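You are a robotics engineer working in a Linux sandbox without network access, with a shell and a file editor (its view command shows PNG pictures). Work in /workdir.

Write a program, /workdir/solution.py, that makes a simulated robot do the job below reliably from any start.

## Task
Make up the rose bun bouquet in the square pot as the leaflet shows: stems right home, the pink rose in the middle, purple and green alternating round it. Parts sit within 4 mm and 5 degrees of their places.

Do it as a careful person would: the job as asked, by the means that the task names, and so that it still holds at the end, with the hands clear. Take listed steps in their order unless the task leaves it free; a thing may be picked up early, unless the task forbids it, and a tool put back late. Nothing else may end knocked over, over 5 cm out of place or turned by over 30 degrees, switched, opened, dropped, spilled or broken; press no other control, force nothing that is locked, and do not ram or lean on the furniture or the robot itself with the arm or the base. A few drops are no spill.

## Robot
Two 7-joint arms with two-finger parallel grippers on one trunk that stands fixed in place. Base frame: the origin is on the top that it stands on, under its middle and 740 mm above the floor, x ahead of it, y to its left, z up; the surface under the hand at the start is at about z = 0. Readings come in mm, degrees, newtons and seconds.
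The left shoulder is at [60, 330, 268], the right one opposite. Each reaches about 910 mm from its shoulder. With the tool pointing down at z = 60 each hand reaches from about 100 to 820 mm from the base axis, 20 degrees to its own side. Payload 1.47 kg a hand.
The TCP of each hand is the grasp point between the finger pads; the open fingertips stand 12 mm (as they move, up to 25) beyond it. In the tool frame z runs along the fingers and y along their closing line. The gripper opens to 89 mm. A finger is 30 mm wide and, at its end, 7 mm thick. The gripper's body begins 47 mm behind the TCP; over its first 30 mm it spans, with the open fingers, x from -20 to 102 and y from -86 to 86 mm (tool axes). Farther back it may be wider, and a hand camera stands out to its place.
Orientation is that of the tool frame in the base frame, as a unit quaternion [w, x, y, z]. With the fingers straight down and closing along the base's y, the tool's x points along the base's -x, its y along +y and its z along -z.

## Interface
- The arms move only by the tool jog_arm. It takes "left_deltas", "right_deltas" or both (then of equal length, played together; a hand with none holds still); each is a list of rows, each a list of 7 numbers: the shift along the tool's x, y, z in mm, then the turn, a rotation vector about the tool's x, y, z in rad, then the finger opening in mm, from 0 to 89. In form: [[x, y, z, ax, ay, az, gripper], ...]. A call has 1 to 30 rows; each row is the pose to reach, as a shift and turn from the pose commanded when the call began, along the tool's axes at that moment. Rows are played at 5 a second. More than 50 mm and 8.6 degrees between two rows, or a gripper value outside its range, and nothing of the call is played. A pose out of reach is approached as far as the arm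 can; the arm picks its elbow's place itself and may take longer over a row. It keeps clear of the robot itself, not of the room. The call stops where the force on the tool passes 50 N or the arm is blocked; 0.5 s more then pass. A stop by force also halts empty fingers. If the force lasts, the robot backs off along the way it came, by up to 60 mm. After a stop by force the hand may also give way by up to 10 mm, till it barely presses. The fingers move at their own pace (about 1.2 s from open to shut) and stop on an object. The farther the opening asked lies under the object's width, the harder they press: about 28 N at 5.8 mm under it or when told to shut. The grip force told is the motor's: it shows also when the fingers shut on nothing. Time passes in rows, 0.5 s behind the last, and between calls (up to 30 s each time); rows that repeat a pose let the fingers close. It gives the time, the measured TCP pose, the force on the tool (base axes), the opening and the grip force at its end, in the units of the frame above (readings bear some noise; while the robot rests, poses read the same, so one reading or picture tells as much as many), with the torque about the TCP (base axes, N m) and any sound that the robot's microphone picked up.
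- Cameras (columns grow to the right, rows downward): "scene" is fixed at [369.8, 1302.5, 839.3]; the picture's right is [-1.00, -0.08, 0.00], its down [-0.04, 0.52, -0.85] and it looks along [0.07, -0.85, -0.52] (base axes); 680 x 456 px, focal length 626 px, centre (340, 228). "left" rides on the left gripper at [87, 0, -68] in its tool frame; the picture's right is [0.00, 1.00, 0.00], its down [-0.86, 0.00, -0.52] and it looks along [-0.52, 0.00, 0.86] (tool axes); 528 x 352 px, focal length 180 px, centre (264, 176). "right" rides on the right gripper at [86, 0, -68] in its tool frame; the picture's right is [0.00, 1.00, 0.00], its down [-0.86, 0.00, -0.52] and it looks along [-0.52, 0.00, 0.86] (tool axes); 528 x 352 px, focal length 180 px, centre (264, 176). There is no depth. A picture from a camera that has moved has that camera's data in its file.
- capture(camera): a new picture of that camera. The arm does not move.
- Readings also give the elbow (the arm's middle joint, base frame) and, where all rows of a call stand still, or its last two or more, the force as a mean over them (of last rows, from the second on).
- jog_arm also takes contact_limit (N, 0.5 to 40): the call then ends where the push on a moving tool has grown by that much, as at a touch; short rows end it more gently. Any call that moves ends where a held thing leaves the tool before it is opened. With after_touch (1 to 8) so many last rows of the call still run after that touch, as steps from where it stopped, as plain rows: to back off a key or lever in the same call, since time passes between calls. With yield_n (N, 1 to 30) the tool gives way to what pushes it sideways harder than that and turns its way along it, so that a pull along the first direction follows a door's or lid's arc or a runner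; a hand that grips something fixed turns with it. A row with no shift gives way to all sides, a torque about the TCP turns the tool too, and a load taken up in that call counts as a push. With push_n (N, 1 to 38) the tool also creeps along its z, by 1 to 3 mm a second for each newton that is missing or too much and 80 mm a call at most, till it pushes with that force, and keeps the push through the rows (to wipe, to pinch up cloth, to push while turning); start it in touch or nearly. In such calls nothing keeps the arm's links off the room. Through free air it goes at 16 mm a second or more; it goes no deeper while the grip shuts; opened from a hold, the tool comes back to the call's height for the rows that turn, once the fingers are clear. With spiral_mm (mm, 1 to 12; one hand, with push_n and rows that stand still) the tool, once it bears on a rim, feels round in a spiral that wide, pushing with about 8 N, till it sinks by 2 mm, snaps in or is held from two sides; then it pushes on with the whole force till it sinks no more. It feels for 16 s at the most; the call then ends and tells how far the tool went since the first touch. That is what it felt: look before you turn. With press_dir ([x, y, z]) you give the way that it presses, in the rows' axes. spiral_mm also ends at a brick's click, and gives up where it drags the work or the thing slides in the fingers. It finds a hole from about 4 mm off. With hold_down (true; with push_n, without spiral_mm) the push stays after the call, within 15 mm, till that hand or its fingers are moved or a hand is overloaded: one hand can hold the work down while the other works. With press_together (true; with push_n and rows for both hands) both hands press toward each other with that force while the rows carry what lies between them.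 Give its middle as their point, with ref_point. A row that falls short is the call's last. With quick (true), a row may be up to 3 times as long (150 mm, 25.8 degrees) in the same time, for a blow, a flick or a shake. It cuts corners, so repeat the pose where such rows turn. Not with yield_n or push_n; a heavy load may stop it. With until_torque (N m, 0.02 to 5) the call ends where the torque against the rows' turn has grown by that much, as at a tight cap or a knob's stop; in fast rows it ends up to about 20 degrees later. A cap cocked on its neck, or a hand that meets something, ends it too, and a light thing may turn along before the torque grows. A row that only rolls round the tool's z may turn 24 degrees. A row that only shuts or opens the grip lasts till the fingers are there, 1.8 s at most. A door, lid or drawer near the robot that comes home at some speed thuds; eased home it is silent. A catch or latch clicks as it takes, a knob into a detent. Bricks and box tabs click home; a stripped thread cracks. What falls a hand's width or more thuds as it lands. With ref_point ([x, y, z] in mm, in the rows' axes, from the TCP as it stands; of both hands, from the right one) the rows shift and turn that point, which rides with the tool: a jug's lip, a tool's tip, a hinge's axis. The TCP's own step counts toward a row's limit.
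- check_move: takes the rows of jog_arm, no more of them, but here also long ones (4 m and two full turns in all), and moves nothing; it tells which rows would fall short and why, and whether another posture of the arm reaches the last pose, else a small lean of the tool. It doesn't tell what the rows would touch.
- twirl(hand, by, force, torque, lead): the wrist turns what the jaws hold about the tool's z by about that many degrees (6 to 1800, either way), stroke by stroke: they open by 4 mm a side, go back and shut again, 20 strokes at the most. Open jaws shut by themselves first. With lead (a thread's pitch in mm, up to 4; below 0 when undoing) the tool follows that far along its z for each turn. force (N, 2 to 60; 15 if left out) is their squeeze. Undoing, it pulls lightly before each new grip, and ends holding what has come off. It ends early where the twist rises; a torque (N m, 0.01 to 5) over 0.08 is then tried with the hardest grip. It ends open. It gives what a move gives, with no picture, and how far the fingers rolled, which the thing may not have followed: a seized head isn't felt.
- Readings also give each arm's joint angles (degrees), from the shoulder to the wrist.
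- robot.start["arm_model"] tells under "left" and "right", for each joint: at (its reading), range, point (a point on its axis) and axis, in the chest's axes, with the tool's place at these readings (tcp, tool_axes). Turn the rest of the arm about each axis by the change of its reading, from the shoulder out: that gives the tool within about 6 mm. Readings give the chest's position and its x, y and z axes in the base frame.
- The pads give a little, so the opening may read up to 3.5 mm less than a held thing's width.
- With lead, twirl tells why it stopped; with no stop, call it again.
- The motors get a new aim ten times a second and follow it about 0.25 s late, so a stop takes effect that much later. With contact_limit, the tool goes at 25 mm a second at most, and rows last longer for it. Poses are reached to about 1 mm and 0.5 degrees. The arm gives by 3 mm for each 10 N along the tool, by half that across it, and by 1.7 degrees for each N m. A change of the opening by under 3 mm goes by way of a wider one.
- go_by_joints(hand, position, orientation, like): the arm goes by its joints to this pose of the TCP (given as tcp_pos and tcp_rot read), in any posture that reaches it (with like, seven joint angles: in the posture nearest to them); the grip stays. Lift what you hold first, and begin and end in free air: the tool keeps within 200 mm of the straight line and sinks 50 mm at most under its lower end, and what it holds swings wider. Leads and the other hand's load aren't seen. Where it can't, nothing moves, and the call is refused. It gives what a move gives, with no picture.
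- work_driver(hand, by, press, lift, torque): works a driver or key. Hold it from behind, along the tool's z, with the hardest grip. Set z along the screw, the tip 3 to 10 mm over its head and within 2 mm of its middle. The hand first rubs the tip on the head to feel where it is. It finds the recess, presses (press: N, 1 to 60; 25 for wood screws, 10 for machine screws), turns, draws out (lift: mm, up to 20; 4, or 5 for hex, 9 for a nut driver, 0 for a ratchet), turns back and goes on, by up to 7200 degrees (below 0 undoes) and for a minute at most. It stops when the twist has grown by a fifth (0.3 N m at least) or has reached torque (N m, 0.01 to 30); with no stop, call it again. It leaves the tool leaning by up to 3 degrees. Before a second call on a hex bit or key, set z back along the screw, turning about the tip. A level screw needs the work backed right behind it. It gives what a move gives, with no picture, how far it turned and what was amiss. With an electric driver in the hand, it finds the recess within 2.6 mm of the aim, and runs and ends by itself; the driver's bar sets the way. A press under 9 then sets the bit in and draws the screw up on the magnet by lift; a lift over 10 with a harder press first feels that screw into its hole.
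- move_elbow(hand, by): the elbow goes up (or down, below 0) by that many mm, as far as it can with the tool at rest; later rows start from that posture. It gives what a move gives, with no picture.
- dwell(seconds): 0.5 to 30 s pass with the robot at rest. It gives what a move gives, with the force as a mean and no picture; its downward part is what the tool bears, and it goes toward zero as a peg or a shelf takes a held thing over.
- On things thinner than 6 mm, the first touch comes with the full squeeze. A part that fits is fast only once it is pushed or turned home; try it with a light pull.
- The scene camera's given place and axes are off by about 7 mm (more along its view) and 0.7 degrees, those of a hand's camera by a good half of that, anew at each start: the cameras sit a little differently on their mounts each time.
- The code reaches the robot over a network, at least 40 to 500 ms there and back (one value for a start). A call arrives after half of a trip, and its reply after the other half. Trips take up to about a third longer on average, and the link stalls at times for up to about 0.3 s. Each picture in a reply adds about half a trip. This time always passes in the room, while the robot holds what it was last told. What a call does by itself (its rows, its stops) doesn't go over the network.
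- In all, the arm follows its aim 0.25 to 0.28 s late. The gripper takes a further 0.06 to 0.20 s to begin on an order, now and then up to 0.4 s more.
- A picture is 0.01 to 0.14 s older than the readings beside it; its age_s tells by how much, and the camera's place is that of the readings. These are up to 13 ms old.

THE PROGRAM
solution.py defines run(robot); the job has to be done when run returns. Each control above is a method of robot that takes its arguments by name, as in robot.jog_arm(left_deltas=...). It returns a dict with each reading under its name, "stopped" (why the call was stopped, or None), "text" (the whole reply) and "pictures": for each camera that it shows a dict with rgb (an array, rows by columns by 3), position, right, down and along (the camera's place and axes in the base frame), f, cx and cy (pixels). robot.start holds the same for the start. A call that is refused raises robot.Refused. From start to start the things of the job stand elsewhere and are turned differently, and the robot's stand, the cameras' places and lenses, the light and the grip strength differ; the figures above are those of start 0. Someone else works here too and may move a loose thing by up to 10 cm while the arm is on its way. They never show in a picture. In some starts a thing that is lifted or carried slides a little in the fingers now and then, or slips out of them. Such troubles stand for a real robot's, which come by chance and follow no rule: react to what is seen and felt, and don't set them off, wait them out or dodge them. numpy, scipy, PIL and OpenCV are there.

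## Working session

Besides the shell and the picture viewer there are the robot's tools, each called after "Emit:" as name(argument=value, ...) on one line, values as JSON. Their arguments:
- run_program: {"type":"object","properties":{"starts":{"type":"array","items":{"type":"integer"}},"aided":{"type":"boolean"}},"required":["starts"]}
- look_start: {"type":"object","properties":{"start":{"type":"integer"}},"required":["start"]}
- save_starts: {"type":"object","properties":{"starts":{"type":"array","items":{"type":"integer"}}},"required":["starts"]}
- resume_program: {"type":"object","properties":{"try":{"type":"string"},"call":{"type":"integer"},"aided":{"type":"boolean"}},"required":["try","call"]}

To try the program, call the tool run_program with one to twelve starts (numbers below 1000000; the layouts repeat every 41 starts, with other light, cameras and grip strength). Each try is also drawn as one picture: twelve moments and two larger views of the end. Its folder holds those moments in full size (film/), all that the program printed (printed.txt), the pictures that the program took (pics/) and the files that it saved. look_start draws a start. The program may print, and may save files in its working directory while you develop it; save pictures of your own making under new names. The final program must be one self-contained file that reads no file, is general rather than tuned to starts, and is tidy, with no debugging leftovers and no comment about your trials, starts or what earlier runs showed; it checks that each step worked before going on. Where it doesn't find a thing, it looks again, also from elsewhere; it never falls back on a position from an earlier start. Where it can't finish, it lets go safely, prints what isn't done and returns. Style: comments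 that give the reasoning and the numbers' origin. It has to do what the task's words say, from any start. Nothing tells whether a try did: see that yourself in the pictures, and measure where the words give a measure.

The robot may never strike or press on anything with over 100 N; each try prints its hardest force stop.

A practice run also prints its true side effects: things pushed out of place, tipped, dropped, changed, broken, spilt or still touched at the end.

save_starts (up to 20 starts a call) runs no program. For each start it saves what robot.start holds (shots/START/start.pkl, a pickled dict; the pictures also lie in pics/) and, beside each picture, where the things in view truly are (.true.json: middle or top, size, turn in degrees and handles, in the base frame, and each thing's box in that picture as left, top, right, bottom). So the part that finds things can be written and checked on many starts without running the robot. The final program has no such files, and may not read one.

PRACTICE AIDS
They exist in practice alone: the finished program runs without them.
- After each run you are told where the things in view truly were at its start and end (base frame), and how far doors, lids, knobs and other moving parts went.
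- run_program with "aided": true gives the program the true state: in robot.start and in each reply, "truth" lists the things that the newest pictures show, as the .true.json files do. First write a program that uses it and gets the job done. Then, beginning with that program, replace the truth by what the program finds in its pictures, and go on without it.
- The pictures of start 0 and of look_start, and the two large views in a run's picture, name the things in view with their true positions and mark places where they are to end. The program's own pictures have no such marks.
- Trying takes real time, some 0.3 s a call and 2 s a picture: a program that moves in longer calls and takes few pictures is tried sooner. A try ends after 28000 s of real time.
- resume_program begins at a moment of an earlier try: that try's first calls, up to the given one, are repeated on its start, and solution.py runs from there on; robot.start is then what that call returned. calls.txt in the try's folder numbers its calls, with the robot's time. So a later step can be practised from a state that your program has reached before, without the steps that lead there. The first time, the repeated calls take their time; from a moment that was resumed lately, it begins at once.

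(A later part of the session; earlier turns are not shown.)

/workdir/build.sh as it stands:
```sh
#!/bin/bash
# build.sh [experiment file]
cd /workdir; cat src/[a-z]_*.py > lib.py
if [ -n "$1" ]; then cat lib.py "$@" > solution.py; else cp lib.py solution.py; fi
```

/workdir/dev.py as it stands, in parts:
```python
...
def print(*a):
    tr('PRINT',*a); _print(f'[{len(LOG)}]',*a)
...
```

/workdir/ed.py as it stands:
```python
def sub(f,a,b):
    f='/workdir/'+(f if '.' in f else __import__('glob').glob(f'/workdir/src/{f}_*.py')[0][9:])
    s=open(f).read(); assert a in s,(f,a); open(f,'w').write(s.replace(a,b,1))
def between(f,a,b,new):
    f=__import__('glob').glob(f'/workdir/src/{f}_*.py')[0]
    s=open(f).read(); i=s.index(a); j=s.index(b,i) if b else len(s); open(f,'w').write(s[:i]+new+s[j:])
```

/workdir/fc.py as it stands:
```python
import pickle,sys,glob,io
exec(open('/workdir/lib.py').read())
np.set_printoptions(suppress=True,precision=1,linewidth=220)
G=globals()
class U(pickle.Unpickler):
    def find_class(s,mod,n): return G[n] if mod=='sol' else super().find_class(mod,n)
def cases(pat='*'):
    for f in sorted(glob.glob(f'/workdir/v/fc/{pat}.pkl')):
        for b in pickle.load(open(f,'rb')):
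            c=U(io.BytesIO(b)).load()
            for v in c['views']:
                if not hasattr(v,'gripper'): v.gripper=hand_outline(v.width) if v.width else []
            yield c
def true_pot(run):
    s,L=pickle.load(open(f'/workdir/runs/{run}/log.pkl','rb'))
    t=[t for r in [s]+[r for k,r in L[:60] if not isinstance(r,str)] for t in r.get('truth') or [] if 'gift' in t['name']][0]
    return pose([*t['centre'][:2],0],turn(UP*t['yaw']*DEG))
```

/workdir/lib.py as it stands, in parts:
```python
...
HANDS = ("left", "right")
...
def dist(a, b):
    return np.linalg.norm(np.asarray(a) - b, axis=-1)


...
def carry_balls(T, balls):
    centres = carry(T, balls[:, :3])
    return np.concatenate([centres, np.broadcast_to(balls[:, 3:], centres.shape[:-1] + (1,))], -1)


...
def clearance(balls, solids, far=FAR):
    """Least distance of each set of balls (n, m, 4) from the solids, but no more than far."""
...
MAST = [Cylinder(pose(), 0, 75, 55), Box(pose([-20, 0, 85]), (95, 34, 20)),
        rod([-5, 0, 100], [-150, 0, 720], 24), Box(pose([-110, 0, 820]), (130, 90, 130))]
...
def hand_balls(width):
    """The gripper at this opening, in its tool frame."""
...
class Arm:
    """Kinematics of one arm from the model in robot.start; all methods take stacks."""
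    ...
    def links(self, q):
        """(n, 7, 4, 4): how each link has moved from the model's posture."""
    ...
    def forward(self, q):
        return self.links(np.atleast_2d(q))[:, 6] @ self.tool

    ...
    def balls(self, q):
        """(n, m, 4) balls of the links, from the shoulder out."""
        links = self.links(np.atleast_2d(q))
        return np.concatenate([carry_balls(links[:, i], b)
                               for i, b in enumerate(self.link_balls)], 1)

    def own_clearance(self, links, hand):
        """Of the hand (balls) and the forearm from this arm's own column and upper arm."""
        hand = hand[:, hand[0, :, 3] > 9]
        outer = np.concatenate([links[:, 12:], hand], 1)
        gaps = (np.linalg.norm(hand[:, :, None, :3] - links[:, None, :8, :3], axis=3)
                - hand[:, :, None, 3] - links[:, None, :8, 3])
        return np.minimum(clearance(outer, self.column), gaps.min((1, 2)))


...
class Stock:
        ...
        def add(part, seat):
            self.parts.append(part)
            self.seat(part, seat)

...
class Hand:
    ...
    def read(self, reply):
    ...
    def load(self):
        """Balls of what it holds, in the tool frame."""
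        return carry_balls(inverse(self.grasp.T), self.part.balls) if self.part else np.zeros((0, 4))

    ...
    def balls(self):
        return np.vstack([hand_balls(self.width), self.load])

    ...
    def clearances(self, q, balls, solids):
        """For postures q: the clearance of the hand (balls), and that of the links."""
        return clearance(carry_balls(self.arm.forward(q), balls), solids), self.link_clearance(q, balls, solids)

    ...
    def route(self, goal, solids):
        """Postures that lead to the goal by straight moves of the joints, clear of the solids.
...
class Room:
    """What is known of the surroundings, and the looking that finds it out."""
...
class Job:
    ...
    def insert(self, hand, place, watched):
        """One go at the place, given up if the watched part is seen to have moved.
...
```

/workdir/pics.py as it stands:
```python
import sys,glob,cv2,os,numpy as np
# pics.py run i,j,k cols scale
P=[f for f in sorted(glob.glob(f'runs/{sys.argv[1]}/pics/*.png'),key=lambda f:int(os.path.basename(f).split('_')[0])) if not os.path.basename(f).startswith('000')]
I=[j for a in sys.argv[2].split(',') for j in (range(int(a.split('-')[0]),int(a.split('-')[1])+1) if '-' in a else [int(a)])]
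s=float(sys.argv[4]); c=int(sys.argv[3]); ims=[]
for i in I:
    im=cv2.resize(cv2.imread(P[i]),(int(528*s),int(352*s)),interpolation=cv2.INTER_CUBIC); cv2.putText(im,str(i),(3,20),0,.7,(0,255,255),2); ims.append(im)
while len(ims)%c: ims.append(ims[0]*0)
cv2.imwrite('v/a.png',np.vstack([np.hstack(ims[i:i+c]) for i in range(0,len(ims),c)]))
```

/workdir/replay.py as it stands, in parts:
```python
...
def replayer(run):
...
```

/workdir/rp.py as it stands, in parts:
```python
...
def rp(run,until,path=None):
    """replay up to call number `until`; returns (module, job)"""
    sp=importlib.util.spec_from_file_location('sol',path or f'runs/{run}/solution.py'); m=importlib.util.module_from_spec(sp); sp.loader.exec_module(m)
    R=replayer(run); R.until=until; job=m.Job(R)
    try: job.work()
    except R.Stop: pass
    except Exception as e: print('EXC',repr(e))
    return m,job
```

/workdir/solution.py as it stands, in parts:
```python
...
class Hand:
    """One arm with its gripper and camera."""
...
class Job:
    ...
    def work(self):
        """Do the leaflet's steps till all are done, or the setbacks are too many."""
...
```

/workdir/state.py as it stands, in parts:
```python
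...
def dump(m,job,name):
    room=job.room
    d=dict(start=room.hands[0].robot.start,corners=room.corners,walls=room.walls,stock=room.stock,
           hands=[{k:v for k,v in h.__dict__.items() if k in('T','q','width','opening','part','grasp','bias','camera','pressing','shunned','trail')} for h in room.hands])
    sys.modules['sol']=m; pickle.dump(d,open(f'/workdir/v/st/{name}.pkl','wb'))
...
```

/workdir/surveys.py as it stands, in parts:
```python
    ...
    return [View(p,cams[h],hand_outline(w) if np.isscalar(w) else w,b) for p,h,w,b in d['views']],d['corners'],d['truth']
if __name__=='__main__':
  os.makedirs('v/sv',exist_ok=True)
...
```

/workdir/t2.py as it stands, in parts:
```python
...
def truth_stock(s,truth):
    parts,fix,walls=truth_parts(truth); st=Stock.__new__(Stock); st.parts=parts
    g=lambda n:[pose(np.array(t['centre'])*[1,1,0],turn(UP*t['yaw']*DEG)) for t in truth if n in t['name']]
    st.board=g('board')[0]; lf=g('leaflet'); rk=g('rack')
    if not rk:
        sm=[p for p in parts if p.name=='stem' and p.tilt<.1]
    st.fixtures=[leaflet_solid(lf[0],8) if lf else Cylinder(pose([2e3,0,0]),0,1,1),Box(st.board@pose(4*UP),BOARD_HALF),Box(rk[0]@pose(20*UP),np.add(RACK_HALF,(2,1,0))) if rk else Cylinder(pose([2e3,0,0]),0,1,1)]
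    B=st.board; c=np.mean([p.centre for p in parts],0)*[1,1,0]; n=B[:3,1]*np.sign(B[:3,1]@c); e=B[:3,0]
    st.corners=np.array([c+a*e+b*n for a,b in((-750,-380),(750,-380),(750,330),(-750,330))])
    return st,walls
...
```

```bash
cd /workdir; python3 pics.py 019_start25 186,187,188,189,208,209,210,211,252,253,254,255 3 1.0; cp v/a.png v/b.png; python3 pics.py 019_start15 114,115,116 3 1.1
```

```text
(no output)
```

View /workdir/v/b.png

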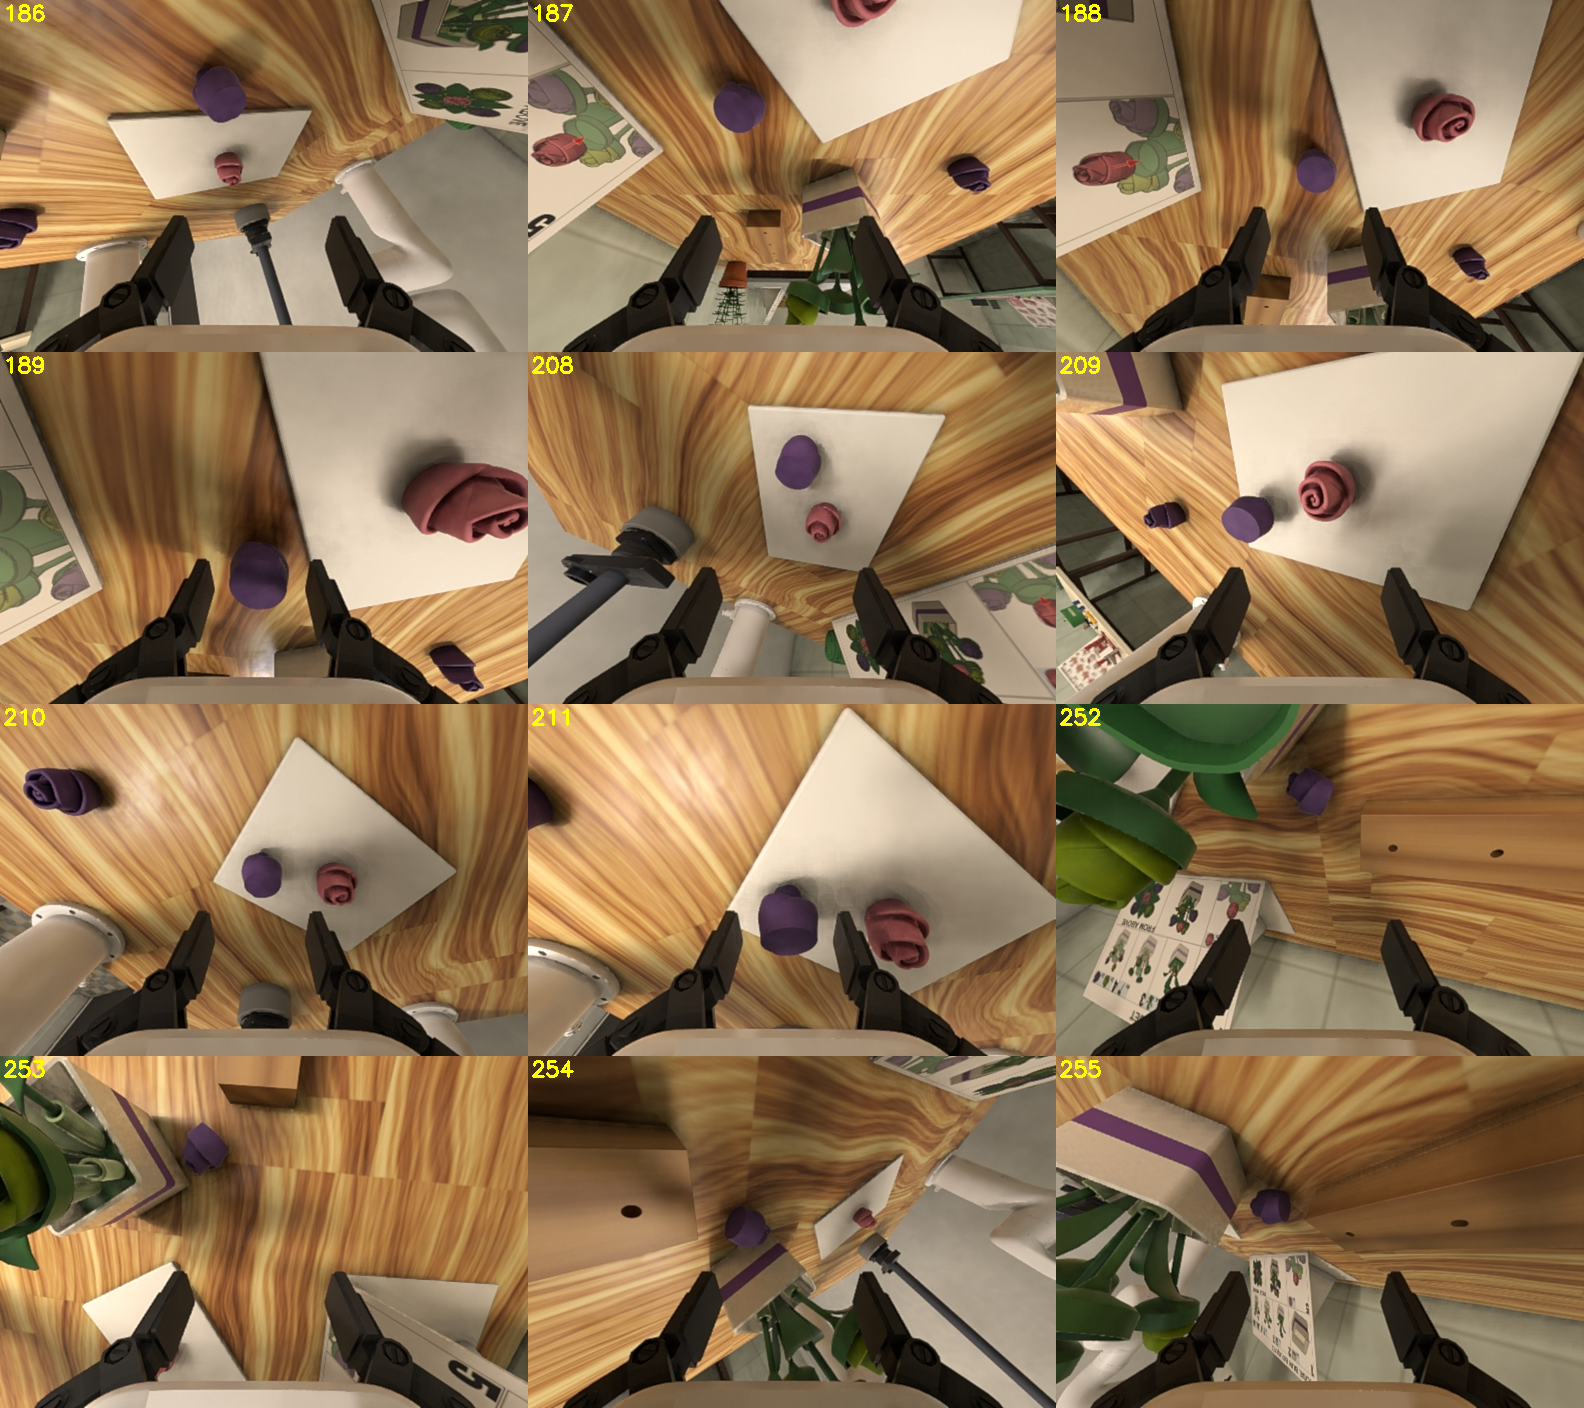

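View /workdir/v/a.png

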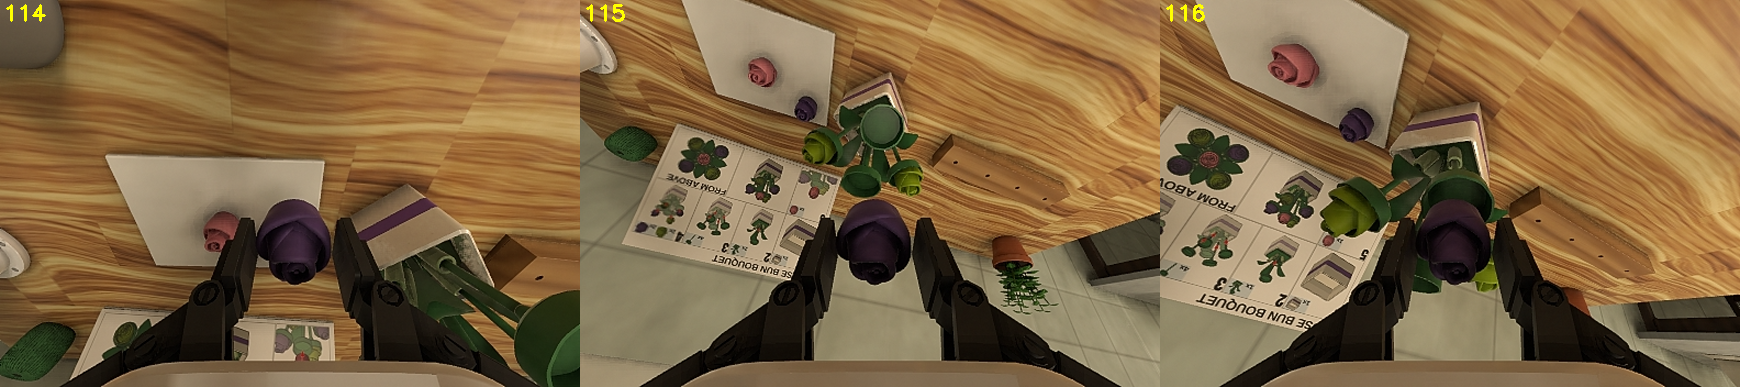

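```bash
cd /workdir; cat > t10.py <<'EOF'
import pickle,re,glob,sys
exec(open('lib.py').read()); np.set_printoptions(suppress=True,precision=0,linewidth=220)
s,L=pickle.load(open('runs/019_start17/log.pkl','rb')); A={h:Arm(s,h) for h in HANDS}
def own(h,q,w):
    a=A[h]; links=a.balls(q[None])[0]; hb=carry_balls(a.forward(q)[0],hand_balls(w)); o=[]
    for sel in (hb[:,3]>9,hb[:,3]<=9):
        b=hb[sel]; g=dist(b[:,None,:3],links[None,:12,:3])-b[:,None,3]-links[None,:12,3]
        o+= [g[:,:1].min(),g[:,1:5].min(),g[:,5:8].min(),clearance(b[None],a.column,200)[0]]
    g=dist(links[12:,None,:3],links[None,:7,:3])-links[12:,None,3]-links[None,:7,3]
    return np.array(o+[g.min(),clearance(hb[None],MAST,200)[0],clearance(links[None],MAST,200)[0]])
seen=set()
print('big: l1 l2 l3 col | small: l1 l2 l3 col | fore-upper | mast hand, links')
for f in sorted(glob.glob('runs/01[3-9]*/trace.txt')):
    w={h:89 for h in HANDS}
    for l in open(f):
        m=re.search(r"jog_arm (\w+) .* w ([\d.]+)",l)
        if m: w[m[1]]=float(m[2])
        m=re.search(r"\[(\d+)\] REFUSED go_by_joints (.*?) \{'hand': '(\w+)'.*'like': (\[.*\])",l)
        if m:
            q=np.radians(eval(m[4])); k=(m[3],tuple((q*12).round()))
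            if k in seen: continue
            seen.add(k); print(f[5:-10],m[1],m[3],np.degrees(q),own(m[3],q,w[m[3]]),m[2][:20])
print('accepted, tightest')
R=[]
for f in sorted(glob.glob('runs/01[6-9]*/log.pkl')):
    s,L=pickle.load(open(f,'rb')); last={}
    for n,(k,r) in enumerate([x for x in L if not isinstance(x[1],str)]):
        if k in('go_by_joints','jog_arm'):
            for h in HANDS:
                if h+'_joint angles' in r:
                    q=np.radians(r[h+'_joint angles'])
                    if h in last and np.abs(last[h]-q).max()<.02: continue
                    last[h]=q; o=own(h,q,r[h+'_width'])
                    if o[:8].min()<22: R.append((o[:8].min(),f[5:-8],n+1,k,h,np.degrees(q),o,'leant' in r['text']))
for r in sorted(R,key=lambda r:r[0])[:45]: print(*r[1:])
EOF
python3 t10.py
```

```text
big: l1 l2 l3 col | small: l1 l2 l3 col | fore-upper | mast hand, links
015_start26 122 right [ 30. -34.   1. 131.  43.  80.  67.] [234. 224. 311. 200. 266. 250. 358. 200. 106. 200. 186.] it found no way ther
016_start1 170 left [ 10.  47.   3.  37.  -7. 139. -34.] [401. 298. 164. 200. 372. 276. 155. 200. 133. 200. 184.] it found no way ther
016_start2 152 left [ 58. -51.  26. 142.   1. 145. -43.] [ 22.  14.  88.  87.  -4. -10.  56.  74.  98. 153.  92.] it found no way ther
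016_start2 153 left [ 66. -49.  27. 136.   6. 134. -44.] [ 60.  40. 132. 103.  23.   5. 110.  67. 102. 109.  47.] it found no way ther
017_start10 326 left [ -7. -53.   3. 106.  15. 117. 104.] [229. 214. 217. 200. 202. 200. 244. 200. 121. 200. 167.] it found no way ther
017_start10 328 left [ 11. -92.  23. 106.  63. 154.  33.] [245. 151. 130. 200. 248. 137. 118. 200. 121.  72.  31.] it found no way ther
017_start12 207 left [57. 31. -2. 22. 93. 36. 23.] [654. 525. 361. 200. 794. 668. 504. 200. 129. 200. 131.] it found no way ther
017_start12 484 left [ 23. -54.   3.  94.  -4. 101.  69.] [322. 294. 272. 200. 312. 313. 312. 200. 126. 160. 163.] it found no way ther
017_start13 217 left [-46.  38.   1.  81.  20.  66.  71.] [503. 442. 340. 200. 548. 506. 440. 200. 130. 200. 200.] it found no way ther
017_start14 24 right [-60. -50.  41. 117.  -1. 171. 106.] [136.  62.  70. 200. 131.  39.  34. 193. 115. 187.  76.] it found no way ther
017_start14 26 right [-53. -48.  39. 115.  -0. 162. 108.] [128.  75.  79. 193. 107.  42.  47. 175. 116. 196.  72.] it found no way ther
017_start15 1408 left [-16. -57. -15.  92.  65. 171. -66.] [291. 201.  85. 200. 274. 176.  55. 200. 127.  84. 158.] it found no way ther
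017_start6 94 left [ -6.  46.   1.  44.  29. 136.  55.] [393. 293. 160. 200. 368. 275. 162. 200. 134. 200. 191.] it found no way ther
017_start6 182 right [ 74.  34. -12.  68. -25.  68. -16.] [548. 467. 346. 200. 589. 527. 434. 200. 133. 200. 163.] it found no way ther
017_start6 186 right [ 58.  18.  -1.  92.  23.  54. 123.] [471. 437. 356. 200. 533. 504. 453. 200. 127. 200. 167.] it found no way ther
017_start6 189 right [ 50.   5.  15. 112. -88.  19. -43.] [428. 386. 353. 200. 543. 531. 513. 200. 117. 200. 128.] it found no way ther
017_start6 222 left [ -26.   32.   21.   91.  -21.   65. -136.] [425. 379. 348. 200. 510. 482. 448. 200. 127. 200. 200.] it found no way ther
017_start6 271 left [-47.  36.   4.  84.  18.  70.  58.] [482. 430. 339. 200. 521. 486. 431. 200. 130. 200. 200.] it found no way ther
017_start6 271 left [-16.  51.   1.  60.  -4.  75. -35.] [552. 465. 338. 200. 593. 523. 420. 200. 134. 200. 200.] it found no way ther
017_start6 415 left [ 46. -57.  -4.  96.  -9. 102.  46.] [328. 311. 285. 200. 311. 314. 319. 200. 125. 200. 196.] it found no way ther
017_start7 313 right [-33. -83.  -1. 107. -30. 135.  86.] [228. 181. 159. 200. 198. 157. 159. 200. 120. 183.  78.] it found no way ther
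017_start8 124 left [-17.  18.   7. 115. -31.  81. 149.] [309. 311. 311. 200. 329. 350. 383. 200. 116. 200. 200.] it found no way ther
017_start8 323 right [-56. -35.  36. 104.  -5. 171. 168.] [208. 111.  79. 200. 195.  84.  41. 200. 121. 195. 102.] it found no way ther
017_start8 324 right [-45. -30.  32. 102.  -5. 161. 160.] [202. 116. 100. 200. 170.  81.  69. 200. 122. 200. 112.] it found no way ther
018_start17 302 left [  -1.  -36.    7.  140. -106.  -25.  -52.] [243. 225. 291. 200. 363. 344. 462. 200.  99. 200. 183.] it found no way ther
018_start17 311 left [ -54.  -24.    1.  132.  -89.   -5. -110.] [326. 323. 331. 200. 462. 456. 516. 200. 105. 200. 163.] it found no way ther
018_start17 313 left [ -64.  -20.   -4.  130.  -51.   32. -102.] [356. 364. 362. 200. 442. 468. 501. 200. 107. 200. 174.] it found no way ther
018_start17 565 left [-20. -29.  -6. 135.  86.  -2.  98.] [319. 327. 339. 200. 453. 480. 516. 200. 103. 200. 182.] it found no way ther
019_start11 196 left [  32.   35.   -3.   63.    5.  111. -148.] [407. 323. 214. 200. 405. 351. 278. 200. 134. 200. 185.] it found no way ther
019_start12 152 left [ -5.  32.  18.  58.  30. 132.  69.] [370. 272. 165. 200. 348. 251. 178. 200. 134. 200. 191.] it found no way ther
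019_start15 208 right [ 32. -13.   1. 128.  84.  38. 102.] [361. 364. 361. 200. 467. 462. 493. 200. 108. 200. 187.] it found no way ther
019_start15 211 right [ 45.   4.   7. 115. -14.  38. -59.] [419. 397. 362. 200. 466. 470. 484. 200. 116. 200. 161.] it found no way ther
019_start16 92 left [ -9.  60.   8.  28.  55. 131.  96.] [451. 331. 178. 200. 441. 322. 198. 200. 130. 200. 193.] it found no way ther
019_start17 97 left [-73. -27.  -3. 148.  14. 122. -10.] [ 16.  37. 164.  31. -16.  -1. 178.   3.  94. 200. 152.] it found no way ther
019_start17 128 left [-72. -25.  -3. 147.  14. 121. -11.] [ 19.  38. 165.  33. -13.   1. 179.   4.  94. 200. 155.] it found no way ther
019_start17 162 left [-72. -26.  -2. 148.  14. 121. -11.] [ 17.  36. 165.  32. -14.  -1. 179.   4.  94. 200. 152.] it found no way ther
019_start17 241 left [ -7. -80. -16. 155.  -6. 110.  -6.] [ 16.  50. 182.  55.   2.  40. 211.  19.  88. 200. 166.] it found no way ther
019_start17 242 left [ -6. -77. -15. 149.  -5. 113.  -6.] [ 34.  66. 183.  84.   8.  46. 206.  46.  93. 200. 167.] it found no way ther
019_start17 276 left [-65. -25.  -4. 146.  14. 118.   8.] [ 30.  61. 179.  46.  -0.  26. 186.  15.  95. 200. 157.] it found no way ther
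019_start17 389 left [-67. -27.  -1. 147.  11. 116.   5.] [ 29.  49. 179.  42.  -2.  15. 192.   7.  94. 200. 150.] it found no way ther
019_start17 571 left [-60. -25.  -3. 146.   7. 115.  11.] [ 37.  60. 183.  48.   6.  28. 194.  12.  95. 200. 160.] it found no way ther
019_start17 1057 left [-72.  22. -14.  94.  21.  94. -47.] [375. 349. 305. 200. 366. 359. 339. 200. 126. 200. 200.] it found no way ther
019_start17 1392 left [-75.  21.  -9. 101.  30.  53. -38.] [453. 424. 357. 200. 509. 495. 463. 200. 123. 200. 200.] it found no way ther
019_start18 182 right [ 48.  10.  -8. 110.  99.  44. -17.] [446. 413. 361. 200. 560. 546. 508. 200. 119. 200. 183.] it found no way ther
019_start18 221 left [ 58.  -5. -15. 126. -60.   9. -29.] [383. 373. 351. 200. 486. 507. 516. 200. 109. 200. 182.] it found no way ther
019_start18 272 left [-22. -11.  -2. 119. -74. -14. 114.] [396. 366. 325. 200. 527. 524. 506. 200. 113. 200. 200.] it found no way ther
019_start18 274 left [ -31.  -38.   13.  124. -155.  -79.  110.] [154. 116. 180. 194. 153. 116. 232. 184. 110. 200. 144.] it found no way ther
019_start18 274 left [ -24.  -25.    4.  122. -112.  -46.  109.] [297. 266. 260. 200. 397. 369. 412. 200. 111. 200. 181.] it found no way ther
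019_start25 157 left [-15.  31.  -1.  60.  43. 126.  76.] [400. 307. 186. 200. 386. 303. 212. 200. 134. 200. 199.] it found no way ther
019_start25 236 left [-34.  -3.   7. 122. -30.  21.  66.] [410. 390. 361. 200. 507. 512. 522. 200. 112. 200. 200.] it found no way ther
019_start25 300 left [ 49.  30.  -8.  61. -39. 122. -83.] [409. 319. 204. 200. 399. 326. 236. 200. 134. 200. 184.] it found no way ther
019_start9 94 right [  74.   -2.    3.  110.  -52.   41. -129.] [413. 410. 362. 200. 523. 515. 492. 200. 118. 200.  80.] it found no way ther
019_start9 198 left [131. -32.  17. 144.  27. 125.  95.] [ 49.  27. 145.  78.  51.  -3. 155.  82.  96. 200. 108.] it found no way ther
019_start9 200 left [128. -34.  14. 146.  23. 119.  93.] [ 51.  17. 156.  78.  34. -17. 175.  62.  95. 177.  89.] it found no way ther
019_start9 418 left [ 31.   0.  -7. 102.  74.  -9. -23.] [471. 414. 334. 200. 609. 574. 515. 200. 122. 200. 187.] it found no way ther
019_start9 420 left [ 75. -35. -17. 123. 150. -81.  24.] [127. 112. 133. 172. 185. 223. 250. 200. 111. 200. 132.] it found no way ther
019_start9 420 left [ 49. -18.  -8. 113. 111. -46.   1.] [343. 307. 266. 200. 434. 432. 429. 200. 117. 200. 176.] it found no way ther
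accepted, tightest
017_start7 92 go_by_joints left [-74. -32.  -8. 153.  29. 114.  17.] [ 26.  25. 192.  44.  37.   2. 205.  55.  90. 200. 139.] False
019_start9 200 go_by_joints left [124. -36.  11. 148.  19. 112.  91.] [ 45.  23. 176.  68.  33.   4. 207.  49.  94. 142.  77.] False
019_start17 390 go_by_joints left [-62. -28.  -2. 147.   9. 114.  14.] [ 33.  57. 187.  46.   5.  27. 199.  13.  94. 200. 150.] False
019_start17 131 go_by_joints left [-62. -27.  -2. 145.  10. 117.  -4.] [ 37.  51. 178.  50.   6.  16. 195.  16.  96. 200. 154.] True
019_start17 100 go_by_joints left [-63. -24.  -3. 144.  12. 118.  -2.] [ 38.  56. 178.  52.   6.  20. 191.  19.  96. 200. 160.] False
019_start17 164 go_by_joints left [-69. -28.  -2. 146.  10. 117.  -8.] [ 36.  47. 179.  49.   7.  13. 198.  15.  95. 200. 150.] True
016_start3 372 go_by_joints left [-28. -64.   3. 152.  19. 110.  25.] [ 27.  31. 201.  61.  22.   8. 213.  43.  91. 200. 133.] False
016_start3 128 go_by_joints left [-26. -59. -11. 156.   7. 108.   6.] [ 21.  42. 186.  31.  11.  25. 218.  10.  88. 200. 147.] False
019_start17 243 go_by_joints left [ -6. -75. -15. 146.  -4. 114.  -6.] [ 41.  76. 185.  93.  13.  54. 204.  56.  95. 200. 168.] False
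019_start17 160 go_by_joints left [-67. -40.  14. 148.  13. 112.  10.] [ 33.  41. 191.  52.  13.  18. 211.  25.  94. 200. 132.] False
019_start17 304 go_by_joints left [ -6. -74. -15. 146.  -4. 114.  -6.] [ 42.  77. 184.  95.  13.  55. 203.  57.  95. 200. 169.] False
019_start17 471 go_by_joints left [ -6. -75. -14. 146.  -4. 114.  -6.] [ 42.  77. 185.  95.  14.  56. 204.  57.  95. 200. 168.] False
019_start17 597 go_by_joints left [ -6. -74. -15. 146.  -4. 114.  -6.] [ 43.  78. 185.  96.  14.  56. 203.  58.  95. 200. 169.] False
019_start17 389 go_by_joints left [-62. -29.   1. 146.   7. 112.  20.] [ 40.  66. 195.  53.  14.  40. 208.  21.  95. 200. 148.] False
019_start17 572 go_by_joints left [-53. -24.  -5. 146.   4. 112.  22.] [ 45.  76. 194.  54.  17.  50. 205.  21.  95. 200. 166.] False
016_start3 252 jog_arm left [ 76. -72.   1. 170. -13.  92.  36.] [ 20.  58. 222.  35.  73. 124. 265.  65.  53. 166. 167.] False
019_start17 276 go_by_joints left [-59. -23.  -6. 144.  14. 114.  27.] [ 44.  69. 197.  61.  20.  36. 198.  34.  96. 200. 165.] False
019_start17 242 go_by_joints left [ -6. -73. -14. 143.  -4. 115.  -6.] [ 52.  85. 186. 107.  21.  61. 202.  70.  97. 200. 168.] False
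017_start7 102 go_by_joints left [  -8.  -58.   -1.  158.  -14.   91. -152.] [ 22.  54. 191.  59.  98. 138. 278. 101.  85. 200. 167.] False
019_start17 470 go_by_joints left [ -5. -73. -14. 143.  -4. 115.  -6.] [ 53.  86. 186. 108.  22.  62. 201.  71.  97. 200. 169.] False
```

```bash
cd /workdir; cat > /tmp/e.py <<'EOF'
import sys; sys.path.insert(0,'/workdir')
from ed import *
between('d','        hand = hand[:, hand[0, :, 3] > 9]',None,'''        a, b = hand[..., :3], links[:, :8, :3]
        squares = (a ** 2).sum(2)[:, :, None] - 2 * a @ b.swapaxes(1, 2) + (b ** 2).sum(2)[:, None]
        gaps = np.sqrt(squares.clip(0)) - hand[:, :, None, 3] - links[:, None, :8, 3]
        return np.minimum(clearance(np.concatenate([links[:, 12:], hand], 1), self.column), gaps.min((1, 2)))


''')
sub('t2.py',"    B=st.board;","    st.rack=st.fixtures[2]\n    B=st.board;")
EOF
python3 /tmp/e.py; ./build.sh; cat fake.py | head -60; (python3 t2.py 17 7 &  python3 t2.py 3 9; wait)
```

```text
from off import *
import json,glob
exec(open('devbase.py').read())
def truth_of(s):
    seen={}
    for f in glob.glob(f'shots/{s}/pics/*.true.json'):
        for t in json.load(open(f))['things']: seen[(t['name'],tuple(t['centre']))]=t
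    return [seen[k] for k in sorted(seen)]
class Fake:
    class Refused(Exception): pass
    def __init__(s,n):
        s.start=pickle.load(open(f'shots/{n}/start.pkl','rb')); s.start['truth']=truth_of(n)
        s.arm={h:Arm(s.start,h) for h in HANDS}; s.q={h:np.radians(s.start[h+'_joint angles']) for h in HANDS}; s.w={h:89. for h in HANDS}
    def reply(s):
        r=dict(stopped=None,text='')
        for h in HANDS:
            T=s.arm[h].forward(s.q[h])[0]; x,y,z,w=Rotation.from_matrix(T[:3,:3]).as_quat()
            r.update({h+'_tcp_pos':T[:3,3],h+'_tcp_rot':[w,x,y,z],h+'_joint angles':np.degrees(s.q[h]),h+'_width':s.w[h],h+'_ft_force':[0,0,0],h+'_finger_force':0})
        return r
    def go_by_joints(s,hand,position,orientation,like): s.q[hand]=np.radians(like); return s.reply()
    def capture(s,camera): return dict(pictures=s.start['pictures'],text='')
    def jog_arm(s,**kw):
        for h in HANDS:
            if h+'_deltas' in kw:
                T0=s.arm[h].forward(s.q[h])[0]
                for r in kw[h+'_deltas']:
                    q,ok=s.arm[h].track((T0@pose(r[:3],turn(r[3:6])))[None],s.q[h][None]); s.q[h]=q[0]; s.w[h]=r[6]
        return s.reply()
3 h7l20 s7l35 s5l35 s10l78> s5l35 s10l-78> s5l35 g9l26 g9r14 p8l26 p6r14 p5r-0 17
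17 h7l20 s5l35 s5l35 s5l25 NONE-stem[array([361., 332.,  24.])] g19l26 g5l-0 p11r-0> p6r-14 p10r-0> p5l-0 p6r-14 20
7 h7l20 s6l58 s6l58 s7l58 s12l0> s5l35 g9l26 g5r-0 p6r14 p9r-0> p5l-0 p6r-14 17
9 h5r-0 s6l58 s5r25 s16r100> s5r35 s16l-78r> s5l35 g5l-0 g5l-0 p10l-26 p9l-0> p5l-0 p6l-0 24
```

```bash
cd /workdir; cat replay.py rp.py; cat > grabr.py <<'EOF'
# grabr.py run until : replays, saves failed (and every 12th) routes and all rose studies
import sys,pickle,importlib.util,copy,os
from replay import replayer
run,until=sys.argv[1],int(sys.argv[2])
sp=importlib.util.spec_from_file_location('sol',f'runs/{run}/solution.py'); m=importlib.util.module_from_spec(sp); sys.modules['sol']=m; sp.loader.exec_module(m)
R=replayer(run); R.until=until; job=m.Job(R); C=[]; N=[0]
f=m.Hand.route
def g(self,goal,solids):
    d=pickle.dumps(dict(start={k:v for k,v in R.start.items()},name=self.name,hand={k:v for k,v in self.__dict__.items() if k in('T','q','width','opening','part','grasp','trail')},goal=goal,solids=solids,run=run))
    N[0]+=1
    try: r=f(self,goal,solids)
    except m.Hitch: C.append((False,d)); raise
    if len(r)>2: C.append((True,d))
    return r
m.Hand.route=g
try: job.work()
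except R.Stop: pass
except Exception as e: print('EXC',repr(e))
os.makedirs('v/rt',exist_ok=True); pickle.dump(C,open(f'v/rt/{run}.pkl','wb')); print(run,N,len(C),sum(not c[0] for c in C))
EOF
(timeout 560 python3 grabr.py 019_start9 300 & (timeout 280 python3 grabr.py 019_start4 70; timeout 280 python3 grabr.py 019_start18 420); wait)
```

```text
# replay.py run  -> runs the run's own solution.py (or, with 'new', the present one) against the logged replies
import sys,pickle,glob,cv2,os
def replayer(run):
    start,LOG=pickle.load(open(f'runs/{run}/log.pkl','rb'))
    pics=[f for f in sorted(glob.glob(f'runs/{run}/pics/*.png'),key=lambda f:int(os.path.basename(f).split('_')[0])) if not os.path.basename(f).startswith('000')]
    class Stop(BaseException): pass
    class R:
        class Refused(Exception): pass
        def __init__(s): s.start=start; s.i=0; s.p=0; s.until=1e9; s.Stop=Stop
        def __getattr__(s,k):
            def g(**kw):
                if s.i>=min(len(LOG),s.until): raise Stop()
                k0,r=LOG[s.i]; s.i+=1
                assert k0==k,(s.i,k0,k)
                if isinstance(r,str): raise s.Refused(r)
                if k=='capture':
                    r=dict(r); r['pictures']={c:dict(p,rgb=cv2.imread(pics[s.p])[...,::-1].copy()) for c,p in r['pictures'].items()}; s.p+=1
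                return r
            return g
    return R()
import sys,importlib.util
from replay import replayer
def rp(run,until,path=None):
    """replay up to call number `until`; returns (module, job)"""
    sp=importlib.util.spec_from_file_location('sol',path or f'runs/{run}/solution.py'); m=importlib.util.module_from_spec(sp); sp.loader.exec_module(m)
    R=replayer(run); R.until=until; job=m.Job(R)
    try: job.work()
    except R.Stop: pass
    except Exception as e: print('EXC',repr(e))
    return m,job
[0] Setback: no free way for the left arm.
019_start4 [31] 6 5
[0] Setback: a move of the left arm was refused: it found no way there; nothing moved.
[0] Setback: no free way for the right arm.
[0] Setback: no free way for the right arm.
[0] Setback: no free way for the right arm.
[0] Setback: no free way for the right arm.
[0] Setback: no free way for the right arm.
[0] Setback: no free way for the right arm.
[0] Setback: no free way for the right arm.
019_start9 [110] 23 17
019_start18 [113] 6 3
```

```bash
cd /workdir; cat > rt.py <<'EOF'
from fc import *
import time
def rcases(pat='*'):
    for f in sorted(glob.glob(f'/workdir/v/rt/{pat}.pkl')):
        room=None
        for ok,b in pickle.load(open(f,'rb')):
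            c=U(io.BytesIO(b)).load()
            if room is None:
                class R: start=c['start']
                room=Room(R())
            h=room.hands[HANDS.index(c['name'])]; h.__dict__.update(c['hand']); yield ok,h,c
if __name__=='__main__':
  np.set_printoptions(precision=0)
  for ok,h,c in rcases(*sys.argv[1:]):
    t=time.time()
    try: r=h.route(c['goal'],c['solids']); res=f"{len(r)} legs {np.abs(np.diff(np.vstack([h.q,r]),axis=0)).max(1).sum():.1f} rad"
    except Hitch: res='FAIL'
    e=np.array([h.q,c['goal']]); a,b=h.clearances(e,h.balls(),c['solids'])
    print(c['run'][4:],ok,res,f'{time.time()-t:.1f}s',h.name,h.part and h.part.name,np.degrees(h.q),np.degrees(c['goal']),h.arm.forward(e)[:,:3,3].ravel(),a,b,flush=True)
EOF
python3 rt.py
```

```text
start18 False FAIL 1.7s left None [ -39.  -21.    4.  111.    2.   90. -134.] [ 98.  19.  12.  70.  -4.  91. -61.] [ 362.  529.  392. -100. -210.  364.] [40. 38.] [36. 22.]
start18 False FAIL 1.1s left None [-27.   5. -12.  89.   1.  87.  54.] [ 82. -40.  -7. 121.  -5.  99. -80.] [449. 641. 366. 150.  90. 406.] [40. 26.] [36. 18.]
start18 False FAIL 1.4s right None [84.  1. 20. 94. -0. 85. 34.] [ 73.  42. -17.  70.  20.  74. 131.] [-50. 140. 361. 329. 255. 158.] [19. 40.] [17. 40.]
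start18 True 3 legs 2.8 rad 0.4s left stem [-22. -15.  13. 154. -24.  83. -20.] [  43.    3.   10.  128.  -16.   39. -129.] [205. 460. 142. 384. -45. 161.] [40. 40.] [38. 40.]
start18 True 4 legs 3.8 rad 1.3s left None [ 42. -34.  -1. 170.  23.  73.  72.] [  81.  -12.  -15.  163. -153.  -44.   63.] [102. 180. 107.  -0. 188. 100.] [29. 22.] [21. 31.]
start18 True 3 legs 4.0 rad 1.2s left stem [  80.  -20.   -4.  164. -150.  -48.   73.] [  53.   29.  -13.   95.   28.   74. -114.] [-30. 190. 127. 395. -85. 130.] [18. 40.] [26. 40.]
start4 False FAIL 0.9s right None [100.  24.   4.  61.  -2.  95.  67.] [ -6. -20.   7. 110.   2.  90. 136.] [ -70.  234.  372.  428. -311.  389.] [19. 35.] [31. 19.]
start4 False FAIL 0.9s right None [100.  24.   4.  61.  -2.  95.  67.] [ 12. -20.  -0. 114.  -0.  86. -47.] [ -70.  234.  372.  424. -252.  369.] [19. 40.] [31. 16.]
start4 False FAIL 1.0s right None [100.  24.   4.  61.  -2.  95.  67.] [ 13.  -2.  12.  92.   0.  90. 124.] [ -70.  234.  372.  476. -134.  393.] [19. 40.] [31. 40.]
start4 False FAIL 0.6s right None [100.  24.   4.  61.  -2.  95.  67.] [-12. -20.  24. 109.   8.  89. 145.] [ -70.  234.  372.  422. -206.  383.] [19. 40.] [31. 40.]
start4 False FAIL 2.0s left holder [-15.  27.  11.  75. -11.  97. -19.] [ 74. -37.  -9. 142. -11.  95. -17.] [574. 428. 256. 185. 158. 262.] [40. 40.] [40. 31.]
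start4 True 3 legs 3.8 rad 0.7s right None [100.  24.   4.  61.  -2.  95.  67.] [ 32. -17.   4. 103.   1.  93.  88.] [ -70.  234.  372.  365. -105.  415.] [40. 40.] [31. 40.]
start9 False FAIL 1.4s left None [ -42.  -19.    8.  108.    3.   91. -134.] [ 96. -40.  33. 114.  21. 101. -63.] [ 382.  521.  397. -211.  184.  410.] [40. 27.] [36. 19.]
start9 False FAIL 2.0s left None [-32.  27. -18.  61.   8.  93.  96.] [122. -35.  11. 123.   6.  91. -54.] [ 489.  735.  356. -161.  134.  376.] [40. 40.] [36. 18.]
start9 False FAIL 1.3s right None [113. -21. -21. 105.  -7.  94.  24.] [129.  19.  14.  70.  -4.  92. -53.] [  90.   35.  417. -361.   34.  373.] [40. 40.] [19. 19.]
start9 True 3 legs 2.0 rad 0.3s left stem [-12. -27.  -5. 160.  14.  62. 132.] [ 37.  19.   2. 109.  -0.  53.  62.] [301. 350. 128. 478.  -7. 134.] [23. 40.] [36. 40.]
start9 True 2 legs 3.3 rad 1.5s left None [ 85. -31. -25. 161.  25.  78.  38.] [112. -32.  45. 157.  10.  75. 147.] [ 29. 129. 161. -95. 228. 123.] [40. 21.] [40. 37.]
start9 False FAIL 2.7s right None [  67.   26.   -2.  111. -135.  -44.  161.] [ 84.  16.  17. 120.  -7.  44.   4.] [101. 127. 107. -27. 166. 100.] [36. 19.] [40. 17.]
start9 True 3 legs 3.2 rad 0.2s right None [  67.   26.   -2.  111. -135.  -44.  161.] [ 86.  -6.  -7. 136.  21.  44.   8.] [100. 126. 107. 104. 111. 173.] [33. 31.] [40. 40.]
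start9 False FAIL 2.7s right None [ 78.  -6.   0. 136.  22.  44.   8.] [ 81.  20.  -6. 135. -88. -28.  41.] [104. 111. 174.   4. 151.  83.] [30. 29.] [40. 40.]
start9 True 3 legs 3.5 rad 0.3s right None [ 78.  -6.   0. 136.  22.  44.   8.] [  79.   18.   -7.  113. -148.  -44.  170.] [104. 111. 174.  81. 102. 134.] [30. 34.] [40. 29.]
start9 False FAIL 2.4s right None [  80.   18.   -9.  113. -147.  -44.  170.] [  27.   26.   65.  136.  -32.   17. -166.] [ 81. 102. 134. -14. 174. 100.] [34. 23.] [29. 40.]
start9 True 3 legs 2.6 rad 0.4s right None [  60.  -31.   17.  121.    9.   90. -158.] [ 93. -40.  34. 118.  21.  97. -61.] [  96.  -10.  371. -204. -160.  385.] [40. 40.] [36. 31.]
start9 False FAIL 1.5s right None [ 93. -40.  34. 118.  21.  97. -61.] [ 62. -13. -33. 106.  -7.  85.  71.] [-203. -160.  385.  446. -160.  365.] [40. 38.] [30. 36.]
start9 False FAIL 1.5s right None [ 93. -40.  34. 118.  21.  97. -61.] [ 39. -14. -18. 102.  -4.  91.  27.] [-203. -160.  385.  446. -210.  399.] [40. 40.] [30. 36.]
start9 False FAIL 1.7s right None [ 93. -40.  34. 118.  21.  97. -61.] [ -2.  38.  54.  55. -30.  99. 106.] [-203. -160.  385.  596.  -60.  356.] [40. 40.] [30. 36.]
start9 False FAIL 1.4s right None [ 93. -40.  34. 118.  21.  97. -61.] [ 29. -46. -13. 125.  -9. 100.  91.] [-203. -160.  385.  296. -310.  395.] [40. 40.] [30. 36.]
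start9 False FAIL 1.6s right None [ 93. -40.  34. 118.  21.  97. -61.] [ 91.  30.  26.  57. -13.  96. 153.] [-203. -160.  385. -104.  240.  364.] [40. 40.] [30. 29.]
start9 False FAIL 1.6s right None [ 93. -40.  34. 118.  21.  97. -61.] [  91.   10.    7.   81.   -1.   89. -131.] [-203. -160.  385.   -4.  190.  370.] [40. 27.] [30. 15.]
start9 True 3 legs 2.7 rad 1.1s right None [ 93. -40.  34. 118.  21.  97. -61.] [ 87. -27.  -2. 111.  -1.  96.  73.] [-203. -160.  385.   96.  -10.  419.] [40. 40.] [30. 21.]
start9 False FAIL 1.5s right stem [ 62.  20.  37. 123. -29.  20.  20.] [ 54.  -2.  12. 138. -30.  56. 103.] [-40. 238. 126. 289. -21. 130.] [29. 40.] [35. 40.]
start9 False FAIL 1.3s right stem [ 62.  20.  37. 123. -29.  20.  20.] [ 30.  34.  14.  92. -38.  49.  85.] [-40. 238. 126. 588.  50. 130.] [14. 40.] [23. 40.]
start9 False FAIL 1.3s right stem [ 62.  20.  37. 123. -29.  20.  20.] [ 39. -24.   2. 157. -13.  70. 132.] [ -40.  238.  126.  252. -229.  130.] [28. 40.] [27. 40.]
start9 False FAIL 1.6s right stem [ 62.  20.  37. 123. -29.  20.  20.] [ 44.  33.  -3.  94. -29.  39.  47.] [-40. 238. 126. 588.  79. 130.] [29. 40.] [35. 40.]
start9 False FAIL 2.2s right stem [ 62.  20.  37. 123. -29.  20.  20.] [ 34.  52.  16.  59. -38.  82.  96.] [-40. 238. 126. 605.  37. 130.] [23. 40.] [25. 40.]
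```

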